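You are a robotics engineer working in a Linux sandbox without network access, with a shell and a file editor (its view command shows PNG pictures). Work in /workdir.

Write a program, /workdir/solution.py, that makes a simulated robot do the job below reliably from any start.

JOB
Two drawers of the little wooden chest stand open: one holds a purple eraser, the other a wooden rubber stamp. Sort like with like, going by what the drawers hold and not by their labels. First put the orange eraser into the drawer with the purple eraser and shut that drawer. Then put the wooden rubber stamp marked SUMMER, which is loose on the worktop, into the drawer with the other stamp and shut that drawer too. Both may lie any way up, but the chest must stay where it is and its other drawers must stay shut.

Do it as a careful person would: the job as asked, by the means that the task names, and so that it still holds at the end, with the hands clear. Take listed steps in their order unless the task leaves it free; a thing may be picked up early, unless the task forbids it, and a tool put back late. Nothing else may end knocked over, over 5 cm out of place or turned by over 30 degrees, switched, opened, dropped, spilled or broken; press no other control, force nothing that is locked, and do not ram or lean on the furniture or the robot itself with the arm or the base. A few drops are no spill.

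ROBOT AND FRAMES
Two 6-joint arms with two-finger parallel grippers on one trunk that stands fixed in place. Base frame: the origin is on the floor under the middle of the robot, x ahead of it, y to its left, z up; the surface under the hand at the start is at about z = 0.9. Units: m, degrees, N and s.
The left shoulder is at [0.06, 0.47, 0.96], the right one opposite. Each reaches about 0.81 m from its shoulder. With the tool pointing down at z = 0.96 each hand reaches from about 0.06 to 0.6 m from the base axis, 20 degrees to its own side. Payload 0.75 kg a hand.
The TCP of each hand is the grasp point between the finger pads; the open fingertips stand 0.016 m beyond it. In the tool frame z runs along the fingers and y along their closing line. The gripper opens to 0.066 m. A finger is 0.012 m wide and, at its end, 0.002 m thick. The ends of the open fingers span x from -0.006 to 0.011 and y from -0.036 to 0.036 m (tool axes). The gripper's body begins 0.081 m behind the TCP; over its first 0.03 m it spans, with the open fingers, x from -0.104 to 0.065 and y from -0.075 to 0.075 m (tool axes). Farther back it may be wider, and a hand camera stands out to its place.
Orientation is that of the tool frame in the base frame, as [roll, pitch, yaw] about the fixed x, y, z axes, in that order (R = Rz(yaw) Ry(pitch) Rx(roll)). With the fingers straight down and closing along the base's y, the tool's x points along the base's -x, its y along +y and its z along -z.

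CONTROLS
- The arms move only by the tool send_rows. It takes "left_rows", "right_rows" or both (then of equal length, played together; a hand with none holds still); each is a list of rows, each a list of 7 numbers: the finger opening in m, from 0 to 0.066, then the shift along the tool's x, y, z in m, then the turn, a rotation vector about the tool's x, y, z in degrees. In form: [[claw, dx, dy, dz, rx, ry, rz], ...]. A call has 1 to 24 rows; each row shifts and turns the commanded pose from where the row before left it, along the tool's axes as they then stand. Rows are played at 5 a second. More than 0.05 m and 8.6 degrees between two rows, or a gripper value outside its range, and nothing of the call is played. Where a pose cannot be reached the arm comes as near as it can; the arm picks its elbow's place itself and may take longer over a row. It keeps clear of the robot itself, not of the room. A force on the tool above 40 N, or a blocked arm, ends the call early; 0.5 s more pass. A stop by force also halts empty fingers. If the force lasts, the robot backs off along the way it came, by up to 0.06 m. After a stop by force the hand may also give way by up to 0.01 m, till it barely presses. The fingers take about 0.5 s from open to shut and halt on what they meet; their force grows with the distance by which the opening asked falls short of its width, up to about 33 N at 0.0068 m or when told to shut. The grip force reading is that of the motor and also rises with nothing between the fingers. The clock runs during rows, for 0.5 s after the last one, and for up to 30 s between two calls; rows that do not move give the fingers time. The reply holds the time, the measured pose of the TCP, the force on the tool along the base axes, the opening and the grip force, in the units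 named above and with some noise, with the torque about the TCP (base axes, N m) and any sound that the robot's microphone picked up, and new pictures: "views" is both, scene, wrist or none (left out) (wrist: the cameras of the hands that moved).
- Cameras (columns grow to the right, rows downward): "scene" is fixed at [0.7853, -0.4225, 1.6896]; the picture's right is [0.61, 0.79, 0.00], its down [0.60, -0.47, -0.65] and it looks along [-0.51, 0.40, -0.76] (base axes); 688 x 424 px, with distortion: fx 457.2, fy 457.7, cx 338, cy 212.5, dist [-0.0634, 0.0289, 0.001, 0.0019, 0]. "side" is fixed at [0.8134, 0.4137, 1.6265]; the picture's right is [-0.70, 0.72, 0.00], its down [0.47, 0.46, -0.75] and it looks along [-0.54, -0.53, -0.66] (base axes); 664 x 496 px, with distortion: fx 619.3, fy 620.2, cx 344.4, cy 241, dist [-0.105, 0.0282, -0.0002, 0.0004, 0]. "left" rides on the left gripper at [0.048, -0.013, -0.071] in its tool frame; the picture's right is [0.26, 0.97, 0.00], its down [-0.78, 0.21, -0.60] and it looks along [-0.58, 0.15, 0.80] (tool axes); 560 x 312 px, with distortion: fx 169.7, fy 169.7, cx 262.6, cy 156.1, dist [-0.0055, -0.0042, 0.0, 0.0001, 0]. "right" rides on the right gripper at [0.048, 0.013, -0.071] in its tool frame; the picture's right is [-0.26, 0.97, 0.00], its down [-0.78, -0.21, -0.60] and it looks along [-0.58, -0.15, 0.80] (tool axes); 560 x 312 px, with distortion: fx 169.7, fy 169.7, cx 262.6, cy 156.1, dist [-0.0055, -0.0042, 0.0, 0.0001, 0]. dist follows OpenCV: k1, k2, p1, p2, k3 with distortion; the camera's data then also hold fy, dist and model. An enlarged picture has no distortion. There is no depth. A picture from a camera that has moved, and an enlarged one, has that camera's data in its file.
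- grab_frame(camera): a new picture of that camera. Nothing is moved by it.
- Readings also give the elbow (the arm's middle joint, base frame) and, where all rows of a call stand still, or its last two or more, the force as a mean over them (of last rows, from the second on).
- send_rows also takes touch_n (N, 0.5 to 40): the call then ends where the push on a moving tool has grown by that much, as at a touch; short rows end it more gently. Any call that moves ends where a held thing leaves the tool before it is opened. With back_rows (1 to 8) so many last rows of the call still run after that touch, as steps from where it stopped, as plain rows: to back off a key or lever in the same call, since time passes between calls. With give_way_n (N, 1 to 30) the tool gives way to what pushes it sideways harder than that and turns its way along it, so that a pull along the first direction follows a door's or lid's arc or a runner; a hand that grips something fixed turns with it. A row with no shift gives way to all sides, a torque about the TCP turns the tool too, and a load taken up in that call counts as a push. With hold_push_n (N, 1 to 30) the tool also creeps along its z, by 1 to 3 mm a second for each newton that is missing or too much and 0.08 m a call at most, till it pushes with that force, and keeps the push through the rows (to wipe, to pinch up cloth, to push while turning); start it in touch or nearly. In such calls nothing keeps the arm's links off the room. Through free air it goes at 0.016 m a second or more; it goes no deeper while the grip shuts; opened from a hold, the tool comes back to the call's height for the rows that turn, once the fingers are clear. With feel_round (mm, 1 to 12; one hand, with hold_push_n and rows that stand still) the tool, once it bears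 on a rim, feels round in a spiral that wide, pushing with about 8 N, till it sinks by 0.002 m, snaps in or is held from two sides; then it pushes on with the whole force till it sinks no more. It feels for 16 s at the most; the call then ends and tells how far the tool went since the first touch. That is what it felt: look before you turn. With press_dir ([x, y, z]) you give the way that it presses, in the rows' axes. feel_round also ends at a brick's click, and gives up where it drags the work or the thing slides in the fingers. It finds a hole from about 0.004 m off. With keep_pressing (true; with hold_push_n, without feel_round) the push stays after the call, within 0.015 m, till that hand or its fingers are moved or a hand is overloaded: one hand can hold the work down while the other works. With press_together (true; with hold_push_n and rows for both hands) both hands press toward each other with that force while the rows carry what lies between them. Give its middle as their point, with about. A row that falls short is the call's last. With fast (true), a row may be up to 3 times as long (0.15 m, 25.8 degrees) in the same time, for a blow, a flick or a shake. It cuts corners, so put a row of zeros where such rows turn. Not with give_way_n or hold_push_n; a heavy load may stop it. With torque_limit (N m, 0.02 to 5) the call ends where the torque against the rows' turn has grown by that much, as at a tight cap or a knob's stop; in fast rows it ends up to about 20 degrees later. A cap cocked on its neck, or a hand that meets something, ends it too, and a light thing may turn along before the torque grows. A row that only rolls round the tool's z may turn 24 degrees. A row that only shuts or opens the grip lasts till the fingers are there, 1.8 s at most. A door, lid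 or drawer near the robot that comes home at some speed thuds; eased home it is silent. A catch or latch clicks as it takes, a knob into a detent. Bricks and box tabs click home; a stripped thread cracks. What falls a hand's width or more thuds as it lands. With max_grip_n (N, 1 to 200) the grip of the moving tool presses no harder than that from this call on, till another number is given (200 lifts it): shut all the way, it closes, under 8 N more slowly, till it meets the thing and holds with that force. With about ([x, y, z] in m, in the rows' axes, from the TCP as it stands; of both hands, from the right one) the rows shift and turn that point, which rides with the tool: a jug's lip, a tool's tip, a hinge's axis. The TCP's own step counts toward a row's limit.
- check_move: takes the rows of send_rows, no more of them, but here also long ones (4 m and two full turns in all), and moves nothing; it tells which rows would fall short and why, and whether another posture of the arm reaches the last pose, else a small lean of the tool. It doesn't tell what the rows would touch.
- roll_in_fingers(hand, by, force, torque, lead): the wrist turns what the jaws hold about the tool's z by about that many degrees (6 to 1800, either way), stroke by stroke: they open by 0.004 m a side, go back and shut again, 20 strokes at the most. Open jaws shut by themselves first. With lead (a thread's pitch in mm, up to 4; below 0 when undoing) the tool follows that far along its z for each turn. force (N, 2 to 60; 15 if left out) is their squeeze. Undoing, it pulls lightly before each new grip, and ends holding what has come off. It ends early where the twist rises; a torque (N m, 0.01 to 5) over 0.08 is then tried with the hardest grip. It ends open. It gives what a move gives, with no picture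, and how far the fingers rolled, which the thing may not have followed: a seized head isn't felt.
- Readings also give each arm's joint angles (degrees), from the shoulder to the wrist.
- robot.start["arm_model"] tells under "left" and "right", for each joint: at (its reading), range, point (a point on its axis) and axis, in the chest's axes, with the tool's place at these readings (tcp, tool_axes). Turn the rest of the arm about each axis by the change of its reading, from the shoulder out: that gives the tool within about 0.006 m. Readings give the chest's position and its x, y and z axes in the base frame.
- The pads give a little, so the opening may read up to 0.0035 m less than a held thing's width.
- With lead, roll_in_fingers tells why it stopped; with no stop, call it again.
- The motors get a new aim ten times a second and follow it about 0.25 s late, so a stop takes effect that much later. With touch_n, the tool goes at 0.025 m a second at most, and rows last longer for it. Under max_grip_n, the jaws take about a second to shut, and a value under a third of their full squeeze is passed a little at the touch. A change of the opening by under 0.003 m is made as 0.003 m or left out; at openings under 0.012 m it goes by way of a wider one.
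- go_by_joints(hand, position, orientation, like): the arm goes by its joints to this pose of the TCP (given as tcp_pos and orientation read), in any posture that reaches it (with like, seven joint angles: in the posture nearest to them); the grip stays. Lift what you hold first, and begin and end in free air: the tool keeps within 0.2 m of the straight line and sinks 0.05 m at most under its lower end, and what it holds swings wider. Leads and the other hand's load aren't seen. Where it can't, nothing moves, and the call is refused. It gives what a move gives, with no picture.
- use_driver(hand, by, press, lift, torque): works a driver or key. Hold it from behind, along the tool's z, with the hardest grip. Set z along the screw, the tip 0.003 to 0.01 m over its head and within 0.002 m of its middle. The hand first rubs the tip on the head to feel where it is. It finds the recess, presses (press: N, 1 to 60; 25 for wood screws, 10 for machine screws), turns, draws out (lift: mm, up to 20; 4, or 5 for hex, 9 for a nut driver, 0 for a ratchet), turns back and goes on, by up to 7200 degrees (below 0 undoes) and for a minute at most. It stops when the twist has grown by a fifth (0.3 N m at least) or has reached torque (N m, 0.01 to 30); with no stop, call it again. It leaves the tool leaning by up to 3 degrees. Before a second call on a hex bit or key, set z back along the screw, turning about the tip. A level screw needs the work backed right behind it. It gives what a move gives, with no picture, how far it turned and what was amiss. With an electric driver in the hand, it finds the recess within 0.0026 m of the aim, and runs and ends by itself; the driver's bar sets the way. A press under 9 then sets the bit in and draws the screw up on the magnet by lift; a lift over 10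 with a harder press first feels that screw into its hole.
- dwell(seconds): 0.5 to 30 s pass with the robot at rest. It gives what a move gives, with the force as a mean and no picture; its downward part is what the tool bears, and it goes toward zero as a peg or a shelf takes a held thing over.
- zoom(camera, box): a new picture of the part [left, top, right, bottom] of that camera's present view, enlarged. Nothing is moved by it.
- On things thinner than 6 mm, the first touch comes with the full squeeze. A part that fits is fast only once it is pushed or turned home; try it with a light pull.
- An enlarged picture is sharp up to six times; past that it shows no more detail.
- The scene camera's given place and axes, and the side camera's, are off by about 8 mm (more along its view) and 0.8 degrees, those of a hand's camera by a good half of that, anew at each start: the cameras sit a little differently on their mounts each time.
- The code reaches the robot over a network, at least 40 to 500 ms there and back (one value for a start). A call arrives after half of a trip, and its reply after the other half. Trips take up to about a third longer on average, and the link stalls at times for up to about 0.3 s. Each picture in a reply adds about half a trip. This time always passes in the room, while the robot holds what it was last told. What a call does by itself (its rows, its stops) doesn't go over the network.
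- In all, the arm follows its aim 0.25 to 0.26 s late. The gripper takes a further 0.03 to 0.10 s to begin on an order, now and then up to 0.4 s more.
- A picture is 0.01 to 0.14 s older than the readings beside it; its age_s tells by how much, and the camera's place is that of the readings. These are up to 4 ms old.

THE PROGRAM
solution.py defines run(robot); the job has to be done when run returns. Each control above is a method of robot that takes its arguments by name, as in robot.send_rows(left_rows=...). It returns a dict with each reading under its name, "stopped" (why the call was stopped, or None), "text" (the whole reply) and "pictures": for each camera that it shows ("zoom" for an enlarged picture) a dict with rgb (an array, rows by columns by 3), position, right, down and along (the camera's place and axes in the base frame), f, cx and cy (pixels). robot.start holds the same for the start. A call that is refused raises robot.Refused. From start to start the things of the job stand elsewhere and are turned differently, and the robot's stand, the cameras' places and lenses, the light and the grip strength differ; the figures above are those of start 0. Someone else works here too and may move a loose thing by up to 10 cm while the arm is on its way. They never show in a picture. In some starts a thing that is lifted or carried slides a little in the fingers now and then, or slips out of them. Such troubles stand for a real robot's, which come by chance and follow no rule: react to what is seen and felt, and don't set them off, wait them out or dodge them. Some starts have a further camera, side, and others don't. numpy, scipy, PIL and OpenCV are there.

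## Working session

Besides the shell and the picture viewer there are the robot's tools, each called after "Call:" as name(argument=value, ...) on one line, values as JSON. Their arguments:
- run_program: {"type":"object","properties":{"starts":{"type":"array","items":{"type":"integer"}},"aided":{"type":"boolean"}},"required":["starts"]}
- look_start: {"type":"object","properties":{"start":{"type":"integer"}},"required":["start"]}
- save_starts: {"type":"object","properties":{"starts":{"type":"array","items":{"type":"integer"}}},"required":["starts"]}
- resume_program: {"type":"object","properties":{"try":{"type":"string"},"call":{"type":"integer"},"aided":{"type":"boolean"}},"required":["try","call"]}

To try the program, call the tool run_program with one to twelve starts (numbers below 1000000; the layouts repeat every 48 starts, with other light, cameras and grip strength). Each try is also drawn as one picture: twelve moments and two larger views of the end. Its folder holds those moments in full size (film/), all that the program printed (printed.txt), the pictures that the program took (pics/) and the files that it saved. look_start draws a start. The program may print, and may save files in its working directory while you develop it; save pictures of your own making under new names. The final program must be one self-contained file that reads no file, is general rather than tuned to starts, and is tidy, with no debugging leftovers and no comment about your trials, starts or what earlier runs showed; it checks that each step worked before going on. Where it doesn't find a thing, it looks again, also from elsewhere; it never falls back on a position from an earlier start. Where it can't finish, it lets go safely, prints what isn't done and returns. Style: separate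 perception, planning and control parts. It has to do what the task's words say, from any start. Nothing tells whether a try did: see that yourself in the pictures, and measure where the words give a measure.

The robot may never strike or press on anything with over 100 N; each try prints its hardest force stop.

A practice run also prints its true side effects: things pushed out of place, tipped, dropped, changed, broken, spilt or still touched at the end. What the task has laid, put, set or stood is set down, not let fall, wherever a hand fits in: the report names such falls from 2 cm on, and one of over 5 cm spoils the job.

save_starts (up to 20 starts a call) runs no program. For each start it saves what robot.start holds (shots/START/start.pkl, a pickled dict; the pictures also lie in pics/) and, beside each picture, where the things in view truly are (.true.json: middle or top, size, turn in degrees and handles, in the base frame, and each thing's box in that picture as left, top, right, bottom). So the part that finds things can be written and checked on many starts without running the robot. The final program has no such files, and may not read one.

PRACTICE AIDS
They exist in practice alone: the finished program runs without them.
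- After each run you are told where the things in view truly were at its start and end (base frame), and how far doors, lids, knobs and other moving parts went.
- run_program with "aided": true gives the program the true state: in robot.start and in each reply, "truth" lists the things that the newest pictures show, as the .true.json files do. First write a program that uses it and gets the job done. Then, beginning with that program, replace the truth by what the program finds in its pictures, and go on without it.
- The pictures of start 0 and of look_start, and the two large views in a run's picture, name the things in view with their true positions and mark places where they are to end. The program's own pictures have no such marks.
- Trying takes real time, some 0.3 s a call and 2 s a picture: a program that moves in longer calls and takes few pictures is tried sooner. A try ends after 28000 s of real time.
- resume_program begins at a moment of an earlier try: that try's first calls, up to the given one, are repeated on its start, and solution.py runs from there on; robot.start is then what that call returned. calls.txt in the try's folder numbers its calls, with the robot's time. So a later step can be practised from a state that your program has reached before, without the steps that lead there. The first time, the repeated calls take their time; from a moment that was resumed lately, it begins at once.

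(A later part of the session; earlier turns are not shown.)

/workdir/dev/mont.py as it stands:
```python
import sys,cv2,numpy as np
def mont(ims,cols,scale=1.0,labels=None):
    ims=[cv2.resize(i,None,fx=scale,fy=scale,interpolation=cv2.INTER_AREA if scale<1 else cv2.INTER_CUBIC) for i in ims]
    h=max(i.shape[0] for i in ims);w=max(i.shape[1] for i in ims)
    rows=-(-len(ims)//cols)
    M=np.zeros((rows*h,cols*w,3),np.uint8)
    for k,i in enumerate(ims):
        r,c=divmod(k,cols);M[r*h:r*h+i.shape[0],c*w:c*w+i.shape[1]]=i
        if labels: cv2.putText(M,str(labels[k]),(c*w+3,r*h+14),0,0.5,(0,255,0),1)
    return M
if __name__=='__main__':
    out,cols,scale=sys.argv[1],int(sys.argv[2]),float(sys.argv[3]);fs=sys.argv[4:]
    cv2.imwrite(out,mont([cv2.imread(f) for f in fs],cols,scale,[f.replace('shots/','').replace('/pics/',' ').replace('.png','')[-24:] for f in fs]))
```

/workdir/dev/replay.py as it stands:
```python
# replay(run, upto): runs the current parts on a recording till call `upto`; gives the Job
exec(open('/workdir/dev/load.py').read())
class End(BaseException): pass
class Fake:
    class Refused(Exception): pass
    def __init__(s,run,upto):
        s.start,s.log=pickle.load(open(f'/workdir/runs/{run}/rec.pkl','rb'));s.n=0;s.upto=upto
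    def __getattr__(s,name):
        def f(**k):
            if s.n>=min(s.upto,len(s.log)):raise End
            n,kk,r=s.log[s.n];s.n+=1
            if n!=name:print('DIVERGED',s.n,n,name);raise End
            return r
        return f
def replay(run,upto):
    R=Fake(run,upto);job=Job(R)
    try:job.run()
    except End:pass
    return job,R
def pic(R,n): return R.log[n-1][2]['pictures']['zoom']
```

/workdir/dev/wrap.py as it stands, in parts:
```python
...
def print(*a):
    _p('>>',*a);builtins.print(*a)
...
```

Call:
run_program(starts=[48,50,58], aided=true)

```text
start 48: the program ran to its end; ended at 275 s after 131 calls; force stops 0; side effects: none; picture: runs/016_start48/film.png
truly, at the start (base frame, m): eraser middle [0.448, -0.297, 0.906], turned -9.0 degrees; inside of the tags drawer top [0.521, -0.029, 0.958], turned -90.0 degrees; tags drawer middle [0.518, -0.029, 0.97], slid to 0.075 (shut 0.0, open 0.075); summer stamp middle [0.321, 0.223, 0.913], turned 38.0 degrees; inside of the gems drawer top [0.521, 0.05, 0.958], turned -90.0 degrees; gems drawer middle [0.518, 0.05, 0.97], slid to 0.075 (shut 0.0, open 0.075); school stamp middle [0.54, 0.05, 0.971], turned -90.0 degrees; eraser middle [0.54, -0.028, 0.964], turned -90.0 degrees; buttons drawer middle [0.593, 0.129, 0.97], slid to 0.0 (shut 0.0, open 0.075); trim chest middle [0.6, 0.05, 0.952], turned -90.0 degrees; studs drawer middle [0.593, 0.129, 0.92], slid to 0.0 (shut 0.0, open 0.075); foam square middle [0.558, 0.306, 0.901], turned -90.0 degrees
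truly, at the end (base frame, m): eraser middle [0.579, -0.027, 0.969], turned 52.0 degrees; inside of the tags drawer top [0.598, -0.029, 0.958], turned -90.0 degrees; tags drawer middle [0.595, -0.029, 0.97], slid to 0.0002 (shut 0.0, open 0.075); summer stamp middle [0.582, 0.048, 0.971], turned -86.0 degrees; inside of the gems drawer top [0.598, 0.05, 0.958], turned -90.0 degrees; gems drawer middle [0.595, 0.05, 0.97], slid to 0.0 (shut 0.0, open 0.075); foam square middle [0.533, 0.406, 0.901], turned -90.0 degrees; foam square middle [0.533, 0.393, 0.901], turned -90.0 degrees; foam square middle [0.533, 0.381, 0.901], turned -90.0 degrees; foam square middle [0.533, 0.368, 0.901], turned -90.0 degrees; foam square middle [0.545, 0.406, 0.901], turned -90.0 degrees; foam square middle [0.545, 0.393, 0.901], turned -90.0 degrees; foam square middle [0.545, 0.381, 0.901], turned -90.0 degrees; foam square middle [0.545, 0.368, 0.901], turned -90.0 degrees; foam square middle [0.558, 0.406, 0.901], turned -90.0 degrees; foam square middle [0.545, 0.356, 0.901], turned -90.0 degrees
truly, parts that move: tags drawer slides from 0 (shut) to 75 (open) mm: 75 at the start, -0 to 75 on the way, 0.2 at the end; gems drawer slides from 0 (shut) to 75 (open) mm: 75 at the start, -0 to 75 on the way, 0 at the end; buttons drawer slides from 0 (shut) to 75 (open) mm: 0 at the start, 0 to 0 on the way, 0 at the end; studs drawer slides from 0 (shut) to 75 (open) mm: 0 at the start, 0 to 0 on the way, 0 at the end; top middle drawer unit drawer slides from 0 (shut) to 475 (open) mm: 0 at the start, 0 to 0 on the way, 0 at the end; spares drawer slides from 0 (shut) to 75 (open) mm: 0 at the start, 0 to 0 on the way, 0 at the end; second right drawer unit drawer slides from 0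 (shut) to 475 (open) mm: 0 at the start, 0 to 0 on the way, 0 at the end; scraps drawer slides from 0 (shut) to 75 (open) mm: 0 at the start, 0 to 0 on the way, 0 at the end
Done: put the orange eraser with the purple eraser
Done: shut the purple eraser's drawer
Done: put the SUMMER stamp with the other stamp
Done: shut the other stamp's drawer
cpu 42 calls 131

start 50: the program ran to its end; ended at 130 s after 74 calls; force stops 0; side effects: none; picture: runs/016_start50/film.png
truly, at the start (base frame, m): eraser middle [0.389, -0.231, 0.906], turned -40.0 degrees; inside of the tags drawer top [0.521, -0.079, 0.958], turned -90.0 degrees; tags drawer middle [0.518, -0.079, 0.97], slid to 0.075 (shut 0.0, open 0.075); summer stamp middle [0.349, 0.214, 0.913], turned -122.0 degrees; inside of the gems drawer top [0.521, 0.0, 0.958], turned -90.0 degrees; gems drawer middle [0.518, 0.0, 0.97], slid to 0.075 (shut 0.0, open 0.075); foam square middle [0.533, 0.343, 0.901], turned -90.0 degrees; foam square middle [0.533, 0.331, 0.901], turned -90.0 degrees; foam square middle [0.545, 0.343, 0.901], turned -90.0 degrees; foam square middle [0.533, 0.319, 0.901], turned -90.0 degrees; foam square middle [0.545, 0.331, 0.901], turned -90.0 degrees; foam square middle [0.558, 0.343, 0.901], turned -90.0 degrees; foam square middle [0.545, 0.319, 0.901], turned -90.0 degrees; foam square middle [0.558, 0.331, 0.901], turned -90.0 degrees; foam square middle [0.57, 0.356, 0.901], turned -90.0 degrees; foam square middle [0.545, 0.306, 0.901], turned -90.0 degrees
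truly, at the end (base frame, m): eraser middle [0.58, -0.079, 0.97], turned 54.0 degrees; tags drawer middle [0.592, -0.08, 0.97], slid to 0.0009 (shut 0.0, open 0.075); summer stamp middle [0.349, 0.214, 0.913], turned -122.0 degrees; inside of the gems drawer top [0.521, -0.001, 0.958], turned -90.0 degrees; gems drawer middle [0.518, -0.001, 0.97], slid to 0.075 (shut 0.0, open 0.075); foam square middle [0.533, 0.343, 0.901], turned -90.0 degrees; foam square middle [0.533, 0.331, 0.901], turned -90.0 degrees; foam square middle [0.533, 0.319, 0.901], turned -90.0 degrees; foam square middle [0.545, 0.343, 0.901], turned -90.0 degrees; foam square middle [0.545, 0.331, 0.901], turned -90.0 degrees; foam square middle [0.545, 0.319, 0.901], turned -90.0 degrees; foam square middle [0.558, 0.343, 0.901], turned -90.0 degrees; foam square middle [0.558, 0.331, 0.901], turned -90.0 degrees; foam square middle [0.545, 0.306, 0.901], turned -90.0 degrees; foam square middle [0.57, 0.356, 0.901], turned -90.0 degrees; foam square middle [0.558, 0.319, 0.901], turned -90.0 degrees
truly, parts that move: tags drawer slides from 0 (shut) to 75 (open) mm: 75 at the start, 0.9 to 75 on the way, 0.9 at the end; gems drawer slides from 0 (shut) to 75 (open) mm: 75 at the start, 75 to 75 on the way, 75 at the end; scraps drawer slides from 0 (shut) to 75 (open) mm: 0 at the start, 0 to 0 on the way, 0 at the end; buttons drawer slides from 0 (shut) to 75 (open) mm: 0 at the start, 0 to 0 on the way, 0 at the end; spares drawer slides from 0 (shut) to 75 (open) mm: 0 at the start, 0 to 0 on the way, 0 at the end; studs drawer slides from 0 (shut) to 75 (open) mm: 0 at the start, 0 to 0 on the way, 0 at the end; top middle drawer unit drawer slides from 0 (shut) to 475 (open) mm: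 0 at the start, 0 to 0 on the way, 0 at the end; top right drawer unit drawer slides from 0 (shut) to 475 (open) mm: 0 at the start, 0 to 0 on the way, 0 at the end
Done: put the orange eraser with the purple eraser
Done: shut the purple eraser's drawer
Giving up, as no hand can take the SUMMER stamp to its drawer. Not done: put the SUMMER stamp with the other stamp; shut the other stamp's drawer.
cpu 33 calls 74

start 58: the program ran to its end; ended at 179 s after 112 calls; force stops 0; side effects: none; picture: runs/016_start58/film.png
truly, at the start (base frame, m): eraser middle [0.416, -0.158, 0.906], turned -45.0 degrees; inside of the tags drawer top [0.521, -0.129, 0.958], turned -90.0 degrees; tags drawer middle [0.518, -0.129, 0.97], slid to 0.075 (shut 0.0, open 0.075); summer stamp middle [0.435, 0.213, 0.913], turned 143.0 degrees; inside of the gems drawer top [0.521, -0.05, 0.958], turned -90.0 degrees; gems drawer middle [0.518, -0.05, 0.97], slid to 0.075 (shut 0.0, open 0.075); eraser middle [0.54, -0.128, 0.964], turned -90.0 degrees; school stamp middle [0.54, -0.05, 0.971], turned -90.0 degrees; foam square middle [0.533, 0.306, 0.901], turned -90.0 degrees; foam square middle [0.533, 0.293, 0.901], turned -90.0 degrees; foam square middle [0.545, 0.306, 0.901], turned -90.0 degrees; foam square middle [0.533, 0.281, 0.901], turned -90.0 degrees; foam square middle [0.545, 0.293, 0.901], turned -90.0 degrees; foam square middle [0.558, 0.306, 0.901], turned -90.0 degrees; foam square middle [0.533, 0.268, 0.901], turned -90.0 degrees; foam square middle [0.545, 0.281, 0.901], turned -90.0 degrees
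truly, at the end (base frame, m): eraser middle [0.58, -0.142, 0.97], turned 0.0 degrees; inside of the tags drawer top [0.597, -0.129, 0.958], turned -90.0 degrees; tags drawer middle [0.594, -0.129, 0.97], slid to 0.0 (shut 0.0, open 0.075); summer stamp middle [0.435, 0.213, 0.913], turned 143.0 degrees; inside of the gems drawer top [0.522, -0.051, 0.958], turned -90.0 degrees; gems drawer middle [0.519, -0.051, 0.97], slid to 0.075 (shut 0.0, open 0.075); foam square middle [0.533, 0.306, 0.901], turned -90.0 degrees; foam square middle [0.533, 0.293, 0.901], turned -90.0 degrees; foam square middle [0.545, 0.306, 0.901], turned -90.0 degrees; foam square middle [0.533, 0.281, 0.901], turned -90.0 degrees; foam square middle [0.545, 0.293, 0.901], turned -90.0 degrees; foam square middle [0.533, 0.268, 0.901], turned -90.0 degrees; foam square middle [0.558, 0.306, 0.901], turned -90.0 degrees; foam square middle [0.545, 0.281, 0.901], turned -90.0 degrees; foam square middle [0.558, 0.293, 0.901], turned -90.0 degrees; foam square middle [0.545, 0.268, 0.901], turned -90.0 degrees
truly, parts that move: tags drawer slides from 0 (shut) to 75 (open) mm: 75 at the start, -0 to 75 on the way, 0 at the end; gems drawer slides from 0 (shut) to 75 (open) mm: 75 at the start, 75 to 75 on the way, 75 at the end; buttons drawer slides from 0 (shut) to 75 (open) mm: 0 at the start, 0 to 0 on the way, 0 at the end; scraps drawer slides from 0 (shut) to 75 (open) mm: 0 at the start, 0 to 0 on the way, 0 at the end; studs drawer slides from 0 (shut) to 75 (open) mm: 0 at the start, 0 to 0 on the way, 0 at the end; top middle drawer unit drawer slides from 0 (shut) to 475 (open) mm: 0 at the start, 0 to 0 on the way, 0 at the end; spares drawer slides from 0 (shut) to 75 (open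) mm: 0 at the start, 0 to 0 on the way, 0 at the end; second middle drawer unit drawer slides from 0 (shut) to 475 (open) mm: 0 at the start, 0 to 0 on the way, 0 at the end
Done: put the orange eraser with the purple eraser
Trying again: the drawer isn't shut.
Trying again: the drawer isn't shut.
Done: shut the purple eraser's drawer
Trying again: the fingers missed the SUMMER stamp.
Giving up, as no hand can take the SUMMER stamp to its drawer. Not done: put the SUMMER stamp with the other stamp; shut the other stamp's drawer.
cpu 42 calls 112
```

```bash
cd /workdir && sed -n '/^>> Done: shut the purple/,$p' runs/016_start50/log.txt | cut -c1-200; echo; sed -n '/^>> Done: put the orange/,$p' runs/016_start58/log.txt | grep -v ' register ' | cut -c1-190
```

```text
>> Done: shut the purple eraser's drawer
[69] locate SUMMER stamp
  [70] register right f28 sh 0.81 n 281 su 0.3 corr [ 0.   0.  -0.1] 0.1 -> True
  [72] fit_thing right f29 sh 0.50 n 33 su 2.8 corr [-0.6  1.3 -0.8] 0.3 -> [ 712.7 -859.1  913.6] rpy[-180.   -0.    5.] ERR [  373.1 -1072.9     0.6] yaw-53 T(0)
  plan_stowing -28.3 [-43.9  -5.3]
  plan_stowing -28.3 [-30.   11.1]
  plan_stowing 1.7 [-43.9  -5.3]
  plan_stowing 1.7 [-30.   11.1]
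  plan_staging -1696.1 [387.1  -1.7 913. ] rpy[ 0.  0. 12.]
  plan_staging -63.5 [344.4  -1.6 913. ] rpy[ 0.  0. 95.]
>> Giving up, as no hand can take the SUMMER stamp to its drawer. Not done: put the SUMMER stamp with the other stamp; shut the other stamp's drawer.
>> cpu 33 calls 74

>> Done: put the orange eraser with the purple eraser
[51] shut 0 0
  plan_push -12.3 [-17.3 -69.1  76.7] rpy[-120.   20. -150.]
  plan_push 6.7 [-19.2 -82.4  80.2] rpy[152.  42. 161.]
    [54] line e[-0.7 -2.2 -3.2] F[-8. -8.  1.] w34.0 b95
    [55] line e[ 0.2 -0.9 -1.1] F[ -8. -10.  -1.] w34.0 b94
    [57] push T[54.8, 75.0] ch[600. -50. 952.] y-90 t0 ff [ 3.5 -0.  -5.7] e [0.7 0.1 0.1] F [-12.6  -7.9   6.1] w13.0
  [58] follow_chest right  -> True [532.6 -66.2 900. ] rpy[ 0.  0. -1.]
    [59] push T[37.9, 75.0] ch[600. -50. 952.] y-90 t0 ff [ 3.5 -0.1 -7.8] e [ 0.8  0.6 -0.6] F [-10.9  -7.4   6.5] w13.0
  [60] follow_chest right  -> False [532.6 -66.2 900. ] rpy[ 0.  0. -1.]
    [61] push T[17.8, 75.0] ch[600. -50. 952.] y-90 t0 ff [  3.5  -0.1 -10.6] e [ 1.   0.9 -0.5] F [-12.1  -7.9   9.9] w13.0
  [62] follow_chest right  -> False [532.6 -66.2 900. ] rpy[ 0.  0. -1.]
    [63] push T[8.9, 75.0] ch[600. -50. 952.] y-90 t0 ff [  3.5  -0.1 -12. ] e [ 2.2  0.9 -0.5] F [-12.5  -7.7   8.9] w13.0
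  [64] follow_chest right  -> False [532.6 -66.2 900. ] rpy[ 0.  0. -1.]
    [65] push T[3.2, 75.0] ch[600. -50. 952.] y-90 t0 ff [  3.5  -0.1 -12. ] e [ 1.6  1.1 -0.3] F [-12.   -7.3  10.1] w13.0
  [66] follow_chest right  -> False [532.6 -66.2 900. ] rpy[ 0.  0. -1.]
    [67] push T[3.1, 75.0] ch[599. -51. 952.] y-90 t0 ff [ 2. -0.  0.] e [ 1.4  0.6 -0. ] F [-7.4 -7.9  0. ] w13.0
    [69] line e[-0.1  1.6  4. ] F[12. 11. -2.] w34.0 b85
  [71] follow_chest right  -> True [533.5 -65.8 900. ] rpy[ 0.  0. -1.]
  [72] drawer_out   -> 0.0030 T[3, 75, 0] chest[0.599, -0.051, 0.952]
>> Trying again: the drawer isn't shut.
[73] shut 1 0
  [75] follow_chest right  -> True [533.7 -65.8 900. ] rpy[ 0.  0. -1.]
  [76] drawer_out   -> 0.0030 T[3, 75, 0] chest[0.599, -0.051, 0.952]
  plan_push -10.5 [-15.5 -68.7  77. ] rpy[-122.   15. -157.]
  plan_push 6.7 [-19.2 -82.4  80.2] rpy[152.  42. 161.]
    [79] line e[-1.4 -0.8 -1.1] F[-10.  -9.   2.] w34.0 b82
    [80] line e[ 0.2  0.3 -0.2] F[-10. -10.  -1.] w34.0 b81
   TEXT 82 ['heard: thud']
    [82] push T[-0.0, 75.0] ch[601. -50. 952.] y-90 t0 ff [  3.5  -0.  -12. ] e [ 0.7  0.4 -0.5] F [-15.3 -10.6  11.3] w13.0
  [83] follow_chest right  -> False [533.7 -65.8 900. ] rpy[ 0.  0. -1.]
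    [84] push T[0.0, 75.0] ch[601. -51. 952.] y-90 t0 ff [ 2. -0.  0.] e [ 0.8  0.4 -0.4] F [-9.6 -9.8  0.6] w13.0
    [86] line e[0.1 1.  1.8] F[14. 11. -2.] w34.0 b85
  [88] follow_chest right  -> True [534.  -65.5 900. ] rpy[ 0.  0. -1.]
  [89] drawer_out   -> 0.0030 T[0, 75, 0] chest[0.601, -0.051, 0.952]
>> Trying again: the drawer isn't shut.
[90] shut 2 0
  [92] follow_chest right  -> True [534.  -65.6 900. ] rpy[ 0.  0. -1.]
  [93] drawer_out   -> 0.0000 T[0, 75, 0] chest[0.601, -0.051, 0.952]
>> Done: shut the purple eraser's drawer
[93] locate SUMMER stamp
  [97] fit_thing right f34 sh 0.68 n 41 su 1.3 corr [-0.3  0.7 -0.9] 0.1 -> [ 644.7 -554.2  913.5] rpy[-180.    0.   -1.] ERR [ 227.5 -751.3    0.5] yaw37 T(0)
  plan_stowing -30.3 [-35.9  17.7]
  plan_stowing 2.8 [-36.7  -0.1]
[97] plan_pick -> right  [-36.7  -0.1] None
[97] pick SUMMER stamp right  [-36.7  -0.1]
  [99] fit_thing right f35 sh 0.85 n 106 su 2.0 corr [ -3.1   0.8 -15.1] 4.4 -> [ 646.5 -558.4  913.5] rpy[-180.    0.    1.] ERR [ 229.4 -755.5    0.5] yaw39 T(0)
    [100] line e[-0.3  0.4 -0.8] F[-16.   2.  -2.] w46.0 b71
  [101] fit_thing right f36 sh 0.72 n 63 su 2.2 corr [3.2 1.7 7.9] 1.0 -> [ 646.2 -558.6  913.4] rpy[-180.    0.    1.] ERR [ 229.1 -755.7    0.4] yaw39 T(0)
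    [102] line e[ 0.2 -1.3 -0.6] F[-16.   3.  -0.] w46.0 b69
>> Trying again: the fingers missed the SUMMER stamp.
    [105] line e[ 0.5 -0.6 -0.2] F[16. -3. -2.] w46.4 b71
    [106] line e[ 0.7 -1.4  2.5] F[17. -4. -2.] w46.4 b79
[107] locate SUMMER stamp
  [110] fit_thing right f38 sh 0.53 n 33 su 1.7 corr [-0.9  0.9 -1.6] 1.0 -> [ 790.9 -516.   913.1] rpy[180.   0.  88.] ERR [ 373.2 -711.3    0.1] yaw-54 T(0)
  plan_stowing -30.3 [-35.9  17.7]
  plan_stowing -27.4 [-37.3  -0.2]
  plan_stowing -0.3 [-35.9  17.7]
  plan_stowing 2.6 [-37.3  -0.2]
  plan_staging -820.8 [420.9 -64.2 913. ] rpy[ 0.  0. -7.]
  plan_staging -307.3 [369.7 -63.7 913. ] rpy[   0.    0. -162.]
>> Giving up, as no hand can take the SUMMER stamp to its drawer. Not done: put the SUMMER stamp with the other stamp; shut the other stamp's drawer.
>> cpu 42 calls 112
```

```bash
cd /workdir && sed -n '/^>> Done: shut the purple/,/Done: put the SUM/p' runs/016_start48/log.txt | cut -c1-190; grep -E 'fit_thing' runs/016_start{48,50,58}/log.txt | head -40 | grep -E '\[1[0-9]\]' | cut -c1-200
```

```text
>> Done: shut the purple eraser's drawer
[72] locate SUMMER stamp
  [73] register right f28 sh 0.65 n 246 su 0.5 corr [-0.1  0.4  0.3] 0.1 -> True
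  [77] register scene f29 sh 0.91 n 330 su 3.4 corr [-1.2 -1.5  0.3] 0.2 -> True
  [79] fit_thing scene f30 sh 0.62 n 109 su 2.5 corr [-0.3  0.3 -0.4] 0.1 -> [327.2 217.3 914.7] rpy[ 0.  0. 38.] ERR [ 2.3 -3.7  1.7] yaw-0 T(0)
  plan_stowing 2.0 [-33.9  -0.6]
  plan_stowing -3.3 [-55.8 -10.2]
  plan_stowing 2.0 [-39.1  -2. ]
  plan_stowing -0.5 [-34.8  19. ]
[79] plan_pick -> left  [-33.9  -0.6] None
[79] pick SUMMER stamp left  [-33.9  -0.6]
  [81] fit_thing left f31 sh 0.94 n 164 su 0.5 corr [-0.2  0.2 -0.9] 0.7 -> [324.7 217.5 914.7] rpy[ 0.  0. 38.] ERR [-0.3 -3.5  1.7] yaw-0 T(0)
    [82] line e[ 1.8  0.5 -0.8] F[-1. -3.  6.] w45.9 b97
  [83] fit_thing left f32 sh 0.86 n 158 su 0.3 corr [-1.4  0.2  0.1] 0.1 -> [324.9 217.5 914.7] rpy[ 0.  0. 38.] ERR [-0.  -3.5  1.7] yaw-0 T(0)
    [84] line e[0.9 0.4 0.1] F[-1. -3.  6.] w45.9 b100
    [86] line e[-2.1 -0.5 -4. ] F[-0.  5. -7.] w27.0 b99
    [87] line e[-1.4 -0.1 -4.8] F[ 2.  1. -9.] w27.0 b92
[87] put_in other stamp
  [88] find_held left f33 sh 0.84 n 108 su 0.9 -> [ 5.1 -0.  18.7] rpy[-180.  -34. -180.] ERR [-0.4 -3.4  1.1] yaw1 T(1)
  plan_release 2.2 [-42.7  -0.  -90.   82.4 -11.1  14.3]
  [91] register left f34 sh 0.78 n 184 su 0.4 corr [-1.1  1.4 -1.2] 0.7 -> True
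    [92] line e[-0.1  1.3 -3.7] F[-24.  16. -11.] w27.0 b22
  [93] find_held left f35 sh 0.85 n 109 su 0.2 -> [ 5.3 -0.1 18.5] rpy[-180.  -34. -180.] ERR [0.1 1.5 1.4] yaw0 T(1)
  [94] register left f36 sh 0.82 n 97 su 0.4 corr [ 0.5 -0.2 -0.1] 0.1 -> True
    [95] line e[  2.    0.1 -14.9] F[ 28. -20.   7.] w27.0 b26
  [96] find_held left f37 sh 0.84 n 108 su 0.1 -> [ 5.2 -0.1 18.7] rpy[-180.  -34. -180.] ERR [0.2 1.  0.1] yaw0 T(1)
  [97] register left f38 sh 0.81 n 119 su 0.6 corr [-0.5 -0.3  0.2] 0.1 -> True
    [98] line e[ 0.1 -0.1 -2.7] F[ 28. -20.   9.] w27.0 b26
    [99] line e[0.4 0.4 0. ] F[-4.  3. -9.] w27.0 b25
    [100] line e[-0.7 -1.1 -5.3] F[ 28. -18.   6.] w27.0 b31
  [101] register left f39 sh 0.80 n 125 su 0.4 corr [-0.   0.2 -0.2] 0.1 -> True
    [102] line e[ 0.7  0.5 -0.8] F[-4.  2. -9.] w27.0 b31
    [103] line e[-0.9 -1.1 -1. ] F[ 27. -18.   6.] w27.0 b34
  [104] register left f40 sh 0.73 n 129 su 0.7 corr [ 0.   0.1 -0.4] 0.1 -> True
    [105] line e[-0.3  0.2 -0.5] F[ 26. -20.   6.] w27.0 b35
[105] let_go 0.0320
    [107] line e[ 1.2  1.3 -1.8] F[-25.  18. -10.] w31.8 b25
[107] lies_in_drawer SUMMER stamp other stamp
  [109] register left f41 sh 0.79 n 246 su 0.3 corr [-0.3 -0.1  2. ] 0.4 -> True
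  [109] fit_thing left f42 sh 0.86 n 119 su 1.3 corr [0. 0. 0.] 0.0 -> [510.4  45.9 970.9] rpy[  1.   1. -86.] ERR [ 0.9  0.3 -0.1] yaw1 T(0)
>> Done: put the SUMMER stamp with the other stamp
runs/016_start48/log.txt:  [13] fit_thing left f4 sh 0.91 n 78 su 0.4 corr [0. 0. 0.] 0.0 -> [545.  -29.7 963.2] rpy[ -0.   0. -90.] ERR [-0.  -0.1 -0.8] yaw0 T(0)
runs/016_start48/log.txt:  [13] fit_thing left f5 sh 0.56 n 58 su 1.4 corr [0. 0. 0.] 0.0 -> [542.1  47.9 972.6] rpy[-0.  0. 90.] ERR [-2.4 -0.6  1.6] yaw-0 T(0)
runs/016_start48/log.txt:  [19] fit_thing scene f8 sh 0.61 n 99 su 1.0 corr [-0.1 -0.1 -0.1] 0.0 -> [ 454.7 -299.6  906.3] rpy[-0.  0. -9.] ERR [ 0.  -0.5  0.3] yaw-0 T(0)
runs/016_start50/log.txt:  [13] fit_thing right f4 sh 0.86 n 52 su 1.9 corr [0. 0. 0.] 0.0 -> [529.2 -79.7 963.9] rpy[  0.   0. -89.] ERR [-0.6  0.2 -0.1] yaw1 T(0)
runs/016_start50/log.txt:  [13] fit_thing right f5 sh 0.67 n 80 su 0.6 corr [0. 0. 0.] 0.0 -> [528.2  -1.9 971.5] rpy[-0. -0. 90.] ERR [-1.1 -0.1  0.5] yaw-0 T(0)
runs/016_start50/log.txt:  [19] fit_thing scene f8 sh 0.81 n 131 su 1.8 corr [ 0.   0.1 -0. ] 0.0 -> [ 379.5 -233.9  906.2] rpy[  1.   0. -40.] ERR [-0.2 -0.2  0.2] yaw-0 T(0)
runs/016_start58/log.txt:  [13] fit_thing right f4 sh 0.80 n 65 su 1.9 corr [0. 0. 0.] 0.0 -> [ 531.  -143.   962.6] rpy[ -0.  -0. -90.] ERR [ 1.1 -0.2 -1.4] yaw0 T(0)
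runs/016_start58/log.txt:  [13] fit_thing right f5 sh 0.59 n 59 su 0.7 corr [0. 0. 0.] 0.0 -> [528.7 -65.  971.8] rpy[-0. -0. 90.] ERR [-1.2 -0.1  0.8] yaw-0 T(0)
```

```bash
cd /workdir
python dev/mont.py /tmp/m.png 3 0.8 runs/016_start58/f034* runs/016_start58/f035* runs/016_start58/f038* runs/016_start50/f029* runs/016_start48/f030* runs/016_start48/f031* runs/016_start48/f032* runs/016_start48/f042* runs/016_start48/f005*; ls runs/016_start58 | head -70 | tr '\n' ' '
```

```text
calls.txt f001_find_chest.jpg f002_register.jpg f003_register.jpg f004_fit_thing.jpg f005_fit_thing.jpg f006_register.jpg f007_register.jpg f008_fit_thing.jpg f009_fit_thing.jpg f010_fit_thing.jpg f011_find_held.jpg f012_register.jpg f013_find_held.jpg f014_register.jpg f015_find_held.jpg f016_register.jpg f017_register.jpg f018_register.jpg f019_register.jpg f020_fit_thing.jpg f021_register.jpg f022_register.jpg f023_register.jpg f024_register.jpg f025_register.jpg f026_register.jpg f027_register.jpg f028_register.jpg f029_register.jpg f030_register.jpg f031_register.jpg f032_register.jpg f033_register.jpg f034_fit_thing.jpg f035_fit_thing.jpg f036_fit_thing.jpg f037_register.jpg f038_fit_thing.jpg film film.png log.txt pics printed.txt rec.pkl solution.py 
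```

View /tmp/m.png

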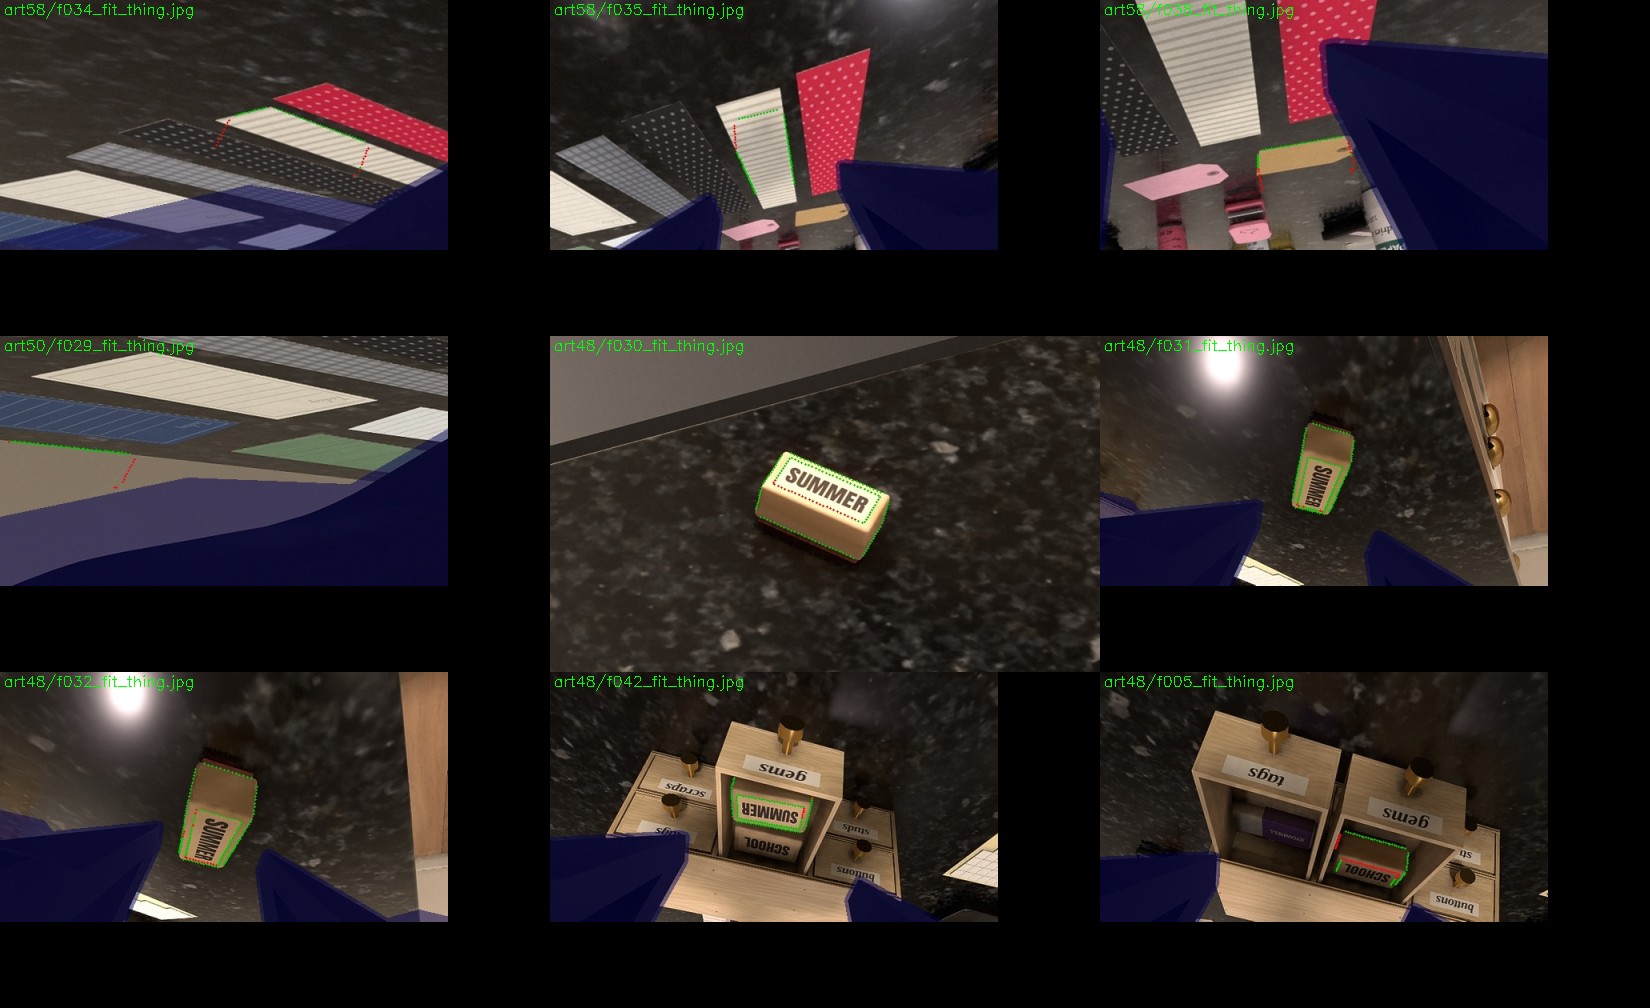

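```bash
cd /workdir && python - <<'E'
import json,glob,collections,numpy as np
names=collections.Counter();rel={'eraser':[],'summer stamp':[]};near=collections.defaultdict(list)
for s in range(48):
    T={}
    for f in glob.glob(f'shots/{s}/pics/*.true.json'):
        d=json.load(open(f));d=d if isinstance(d,list) else d.get('things',d)
        for t in d:
            if 'centre' in t:T[(t['name'],tuple(t['centre']))]=t
    for n in set(k[0] for k in T):names[n]+=1
    c=[t for k,t in T.items() if k[0]=='gems drawer']
    if not c:continue
    c=np.array(c[0]['centre'])+[.027,0,0]
    for (n,p),t in T.items():
        if n in rel and p[2]<.93:rel[n].append([*p[:2],*(np.array(p)-c)[:2],t['tilt']])
        elif p[2]>.89 and p[2]<1 and 'drawer' not in n and n not in('trim chest','eraser','school stamp'):near[n].append([*p[:2],*(np.array(p)-c)[:2]])
print(dict(names))
for n,r in rel.items():r=np.array(r);print(n,len(r),r.min(0).round(3),r.max(0).round(3))
for n,r in near.items():r=np.array(r);print(n,len(r),r.min(0).round(2),r.max(0).round(2),'min|dy|',np.abs(r[:,3]).min().round(2))
E
cat dev/t2.py; cat dev/load.py; ls shots/5/pics
```

```text
{'studs drawer': 15, 'summer stamp': 48, 'school stamp': 46, 'eraser': 48, 'buttons drawer': 21, 'tags drawer': 48, 'gems drawer': 48, 'trim chest': 25, 'foam square': 42, 'spares drawer': 5, 'top right drawer unit drawer': 3, 'scraps drawer': 9, 'foam square liner': 4, 'top left drawer unit drawer': 1}
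eraser 48 [ 0.318 -0.376 -0.227 -0.347  0.   ] [ 0.522  0.286 -0.023 -0.105  0.   ]
summer stamp 48 [ 0.312 -0.083 -0.233  0.017  0.   ] [0.552 0.708 0.007 0.293 0.   ]
foam square 255 [ 0.53  0.23 -0.01  0.24] [0.61 0.43 0.04 0.36] min|dy| 0.24
foam square liner 4 [0.57 0.25 0.02 0.3 ] [0.57 0.35 0.02 0.3 ] min|dy| 0.3
__name__='x'
exec(open('/workdir/dev/colstat.py').read())
def truth(s):
    T={}
    for c in('scene','side','left','right'):
        for t in json.load(open(f'shots/{s}/pics/000_{c}.true.json'))['things']:
            if 'centre' in t and not(t['name']=='eraser' and t['centre'][2]>.93):T[t['name']]=t
    return T
for s in range(48):
    st=pickle.load(open(f'shots/{s}/start.pkl','rb'));T=truth(s);g=T['gems drawer']['centre'];C=np.array([g[0]+.027,g[1]]);line=f'{s:2d}'
    for c in('scene','side'):
        v=View(und(st['pictures'][c]));t=time.time();cs=chest_candidates(v)
        e=[np.linalg.norm(k.frame[:2,3]-C) for k in cs];ok=[i for i,x in enumerate(e) if x<.045]
        line+=f' | {c} chest '+(f'#{ok[0]} {e[ok[0]]*1000:3.0f} {heading(cs[ok[0]].frame):3.0f} {"" if cs[ok[0]].out[2]==0 else "CFG"}' if ok else 'MISS     ')
        ch=cs[ok[0]] if ok else Chest(shift(*C,.9),[.075,.075,0])
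        for th,n in((ORANGE_ERASER,'eraser'),(LOOSE_STAMP,'summer stamp')):
            cs=thing_candidates(v,th,ch,((.15,.75),(-.85,.85)),.9);e=[np.linalg.norm(k[:2,3]-T[n]['centre'][:2]) for _,k in cs];ok=[i for i,x in enumerate(e) if x<.045]
            line+=f' {n[0]} '+(f'#{ok[0]} {cs[ok[0]][0]:.2f} {(heading(cs[ok[0]][1])-T[n]["yaw"]+90)%180-90:3.0f}' if ok else 'MISS       ')+f'/{max([k[0] for i,k in enumerate(cs) if i not in ok]+[0]):.2f}'
    print(line,f'{time.time()-t:.1f}')
import glob,sys,pickle,time,json
sys.path.insert(0,'/workdir/dev')
from mont import mont
for _f in sorted(glob.glob('/workdir/parts/*.py')): exec(compile(open(_f).read(),_f,'exec'))
np.set_printoptions(suppress=True,linewidth=170)
def toolof(r,h): return pose(r[h+'_tcp_pos'],Rotation.from_euler('xyz',r[h+'_orientation'],degrees=True).as_matrix())
def draw(view,fitter,frame,sc=1,col=(0,0,255),im=None):
    if im is None:
        im=view.rgb[...,::-1].astype(np.uint8).copy();im[view.blocked>0]=im[view.blocked>0]//2+np.array([40,0,0],np.uint8)
        im=cv2.resize(im,None,fx=sc,fy=sc,interpolation=cv2.INTER_CUBIC)
    P,N,K=fitter.samples(frame)
    if len(P):
        U=view.pixels(carry(frame,P));o,s=fitter.edges_near(U,N,K,2)
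        for u,a,b in zip(U,o,s):cv2.circle(im,tuple(int(v) for v in np.rint((u+.5)*sc-.5)),1,(0,200,0) if b and abs(a)<1 else col,-1)
    return im
000_left.json
000_left.png
000_left.true.json
000_right.json
000_right.png
000_right.true.json
000_scene.json
000_scene.png
000_scene.true.json
000_side.json
000_side.png
000_side.true.json
```

View /workdir/runs/016_start58/pics/000_scene.png

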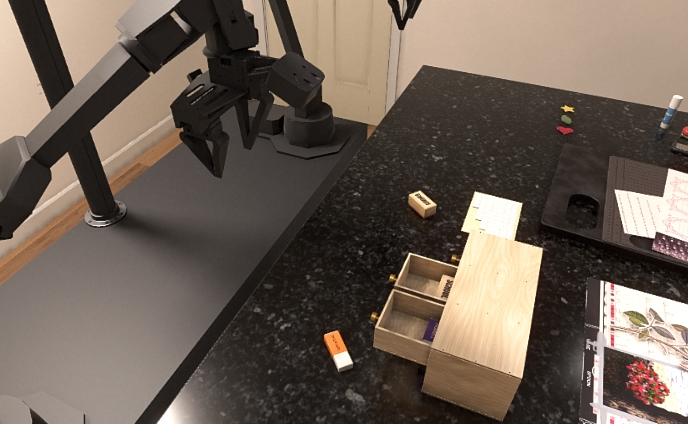

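```bash
cd /workdir && grep -E '^\s+\[(58|60|62|64|66|71|88|92)\] register' runs/016_start58/log.txt | cut -c1-150; python - <<'E'
exec(open('dev/replay.py').read())
st,log=pickle.load(open('runs/016_start58/rec.pkl','rb'))
for n in (72,89,93):cv2.imwrite(f'/tmp/p{n}.png',log[n-1][2]['pictures']['zoom']['rgb'][...,::-1])
E
cd runs/016_start58; python ../../dev/mont.py /tmp/m.png 3 1 f022* f023* f025* /tmp/p72.png /tmp/p89.png /tmp/p93.png
```

```text
  [58] register right f22 sh 0.75 n 96 su 1.0 corr [-0.3 -0.1 -0.7] 0.2 -> True
  [60] register right f23 sh 0.78 n 37 su 0.3 corr [0. 0. 0.] 0.0 -> False
  [62] register right f24 sh 0.00 n 0 su inf corr [0. 0. 0.] 0.0 -> False
  [64] register right f25 sh 0.00 n 0 su inf corr [0. 0. 0.] 0.0 -> False
  [66] register right f26 sh 0.00 n 0 su inf corr [0. 0. 0.] 0.0 -> False
  [71] register right f27 sh 0.81 n 153 su 0.5 corr [-1.5 -1.1 -0.3] 0.6 -> True
  [88] register right f31 sh 0.82 n 159 su 0.3 corr [-0.8 -0.4 -0.6] 0.5 -> True
  [92] register right f32 sh 0.80 n 151 su 0.1 corr [0.  0.  0.1] 0.0 -> True
```

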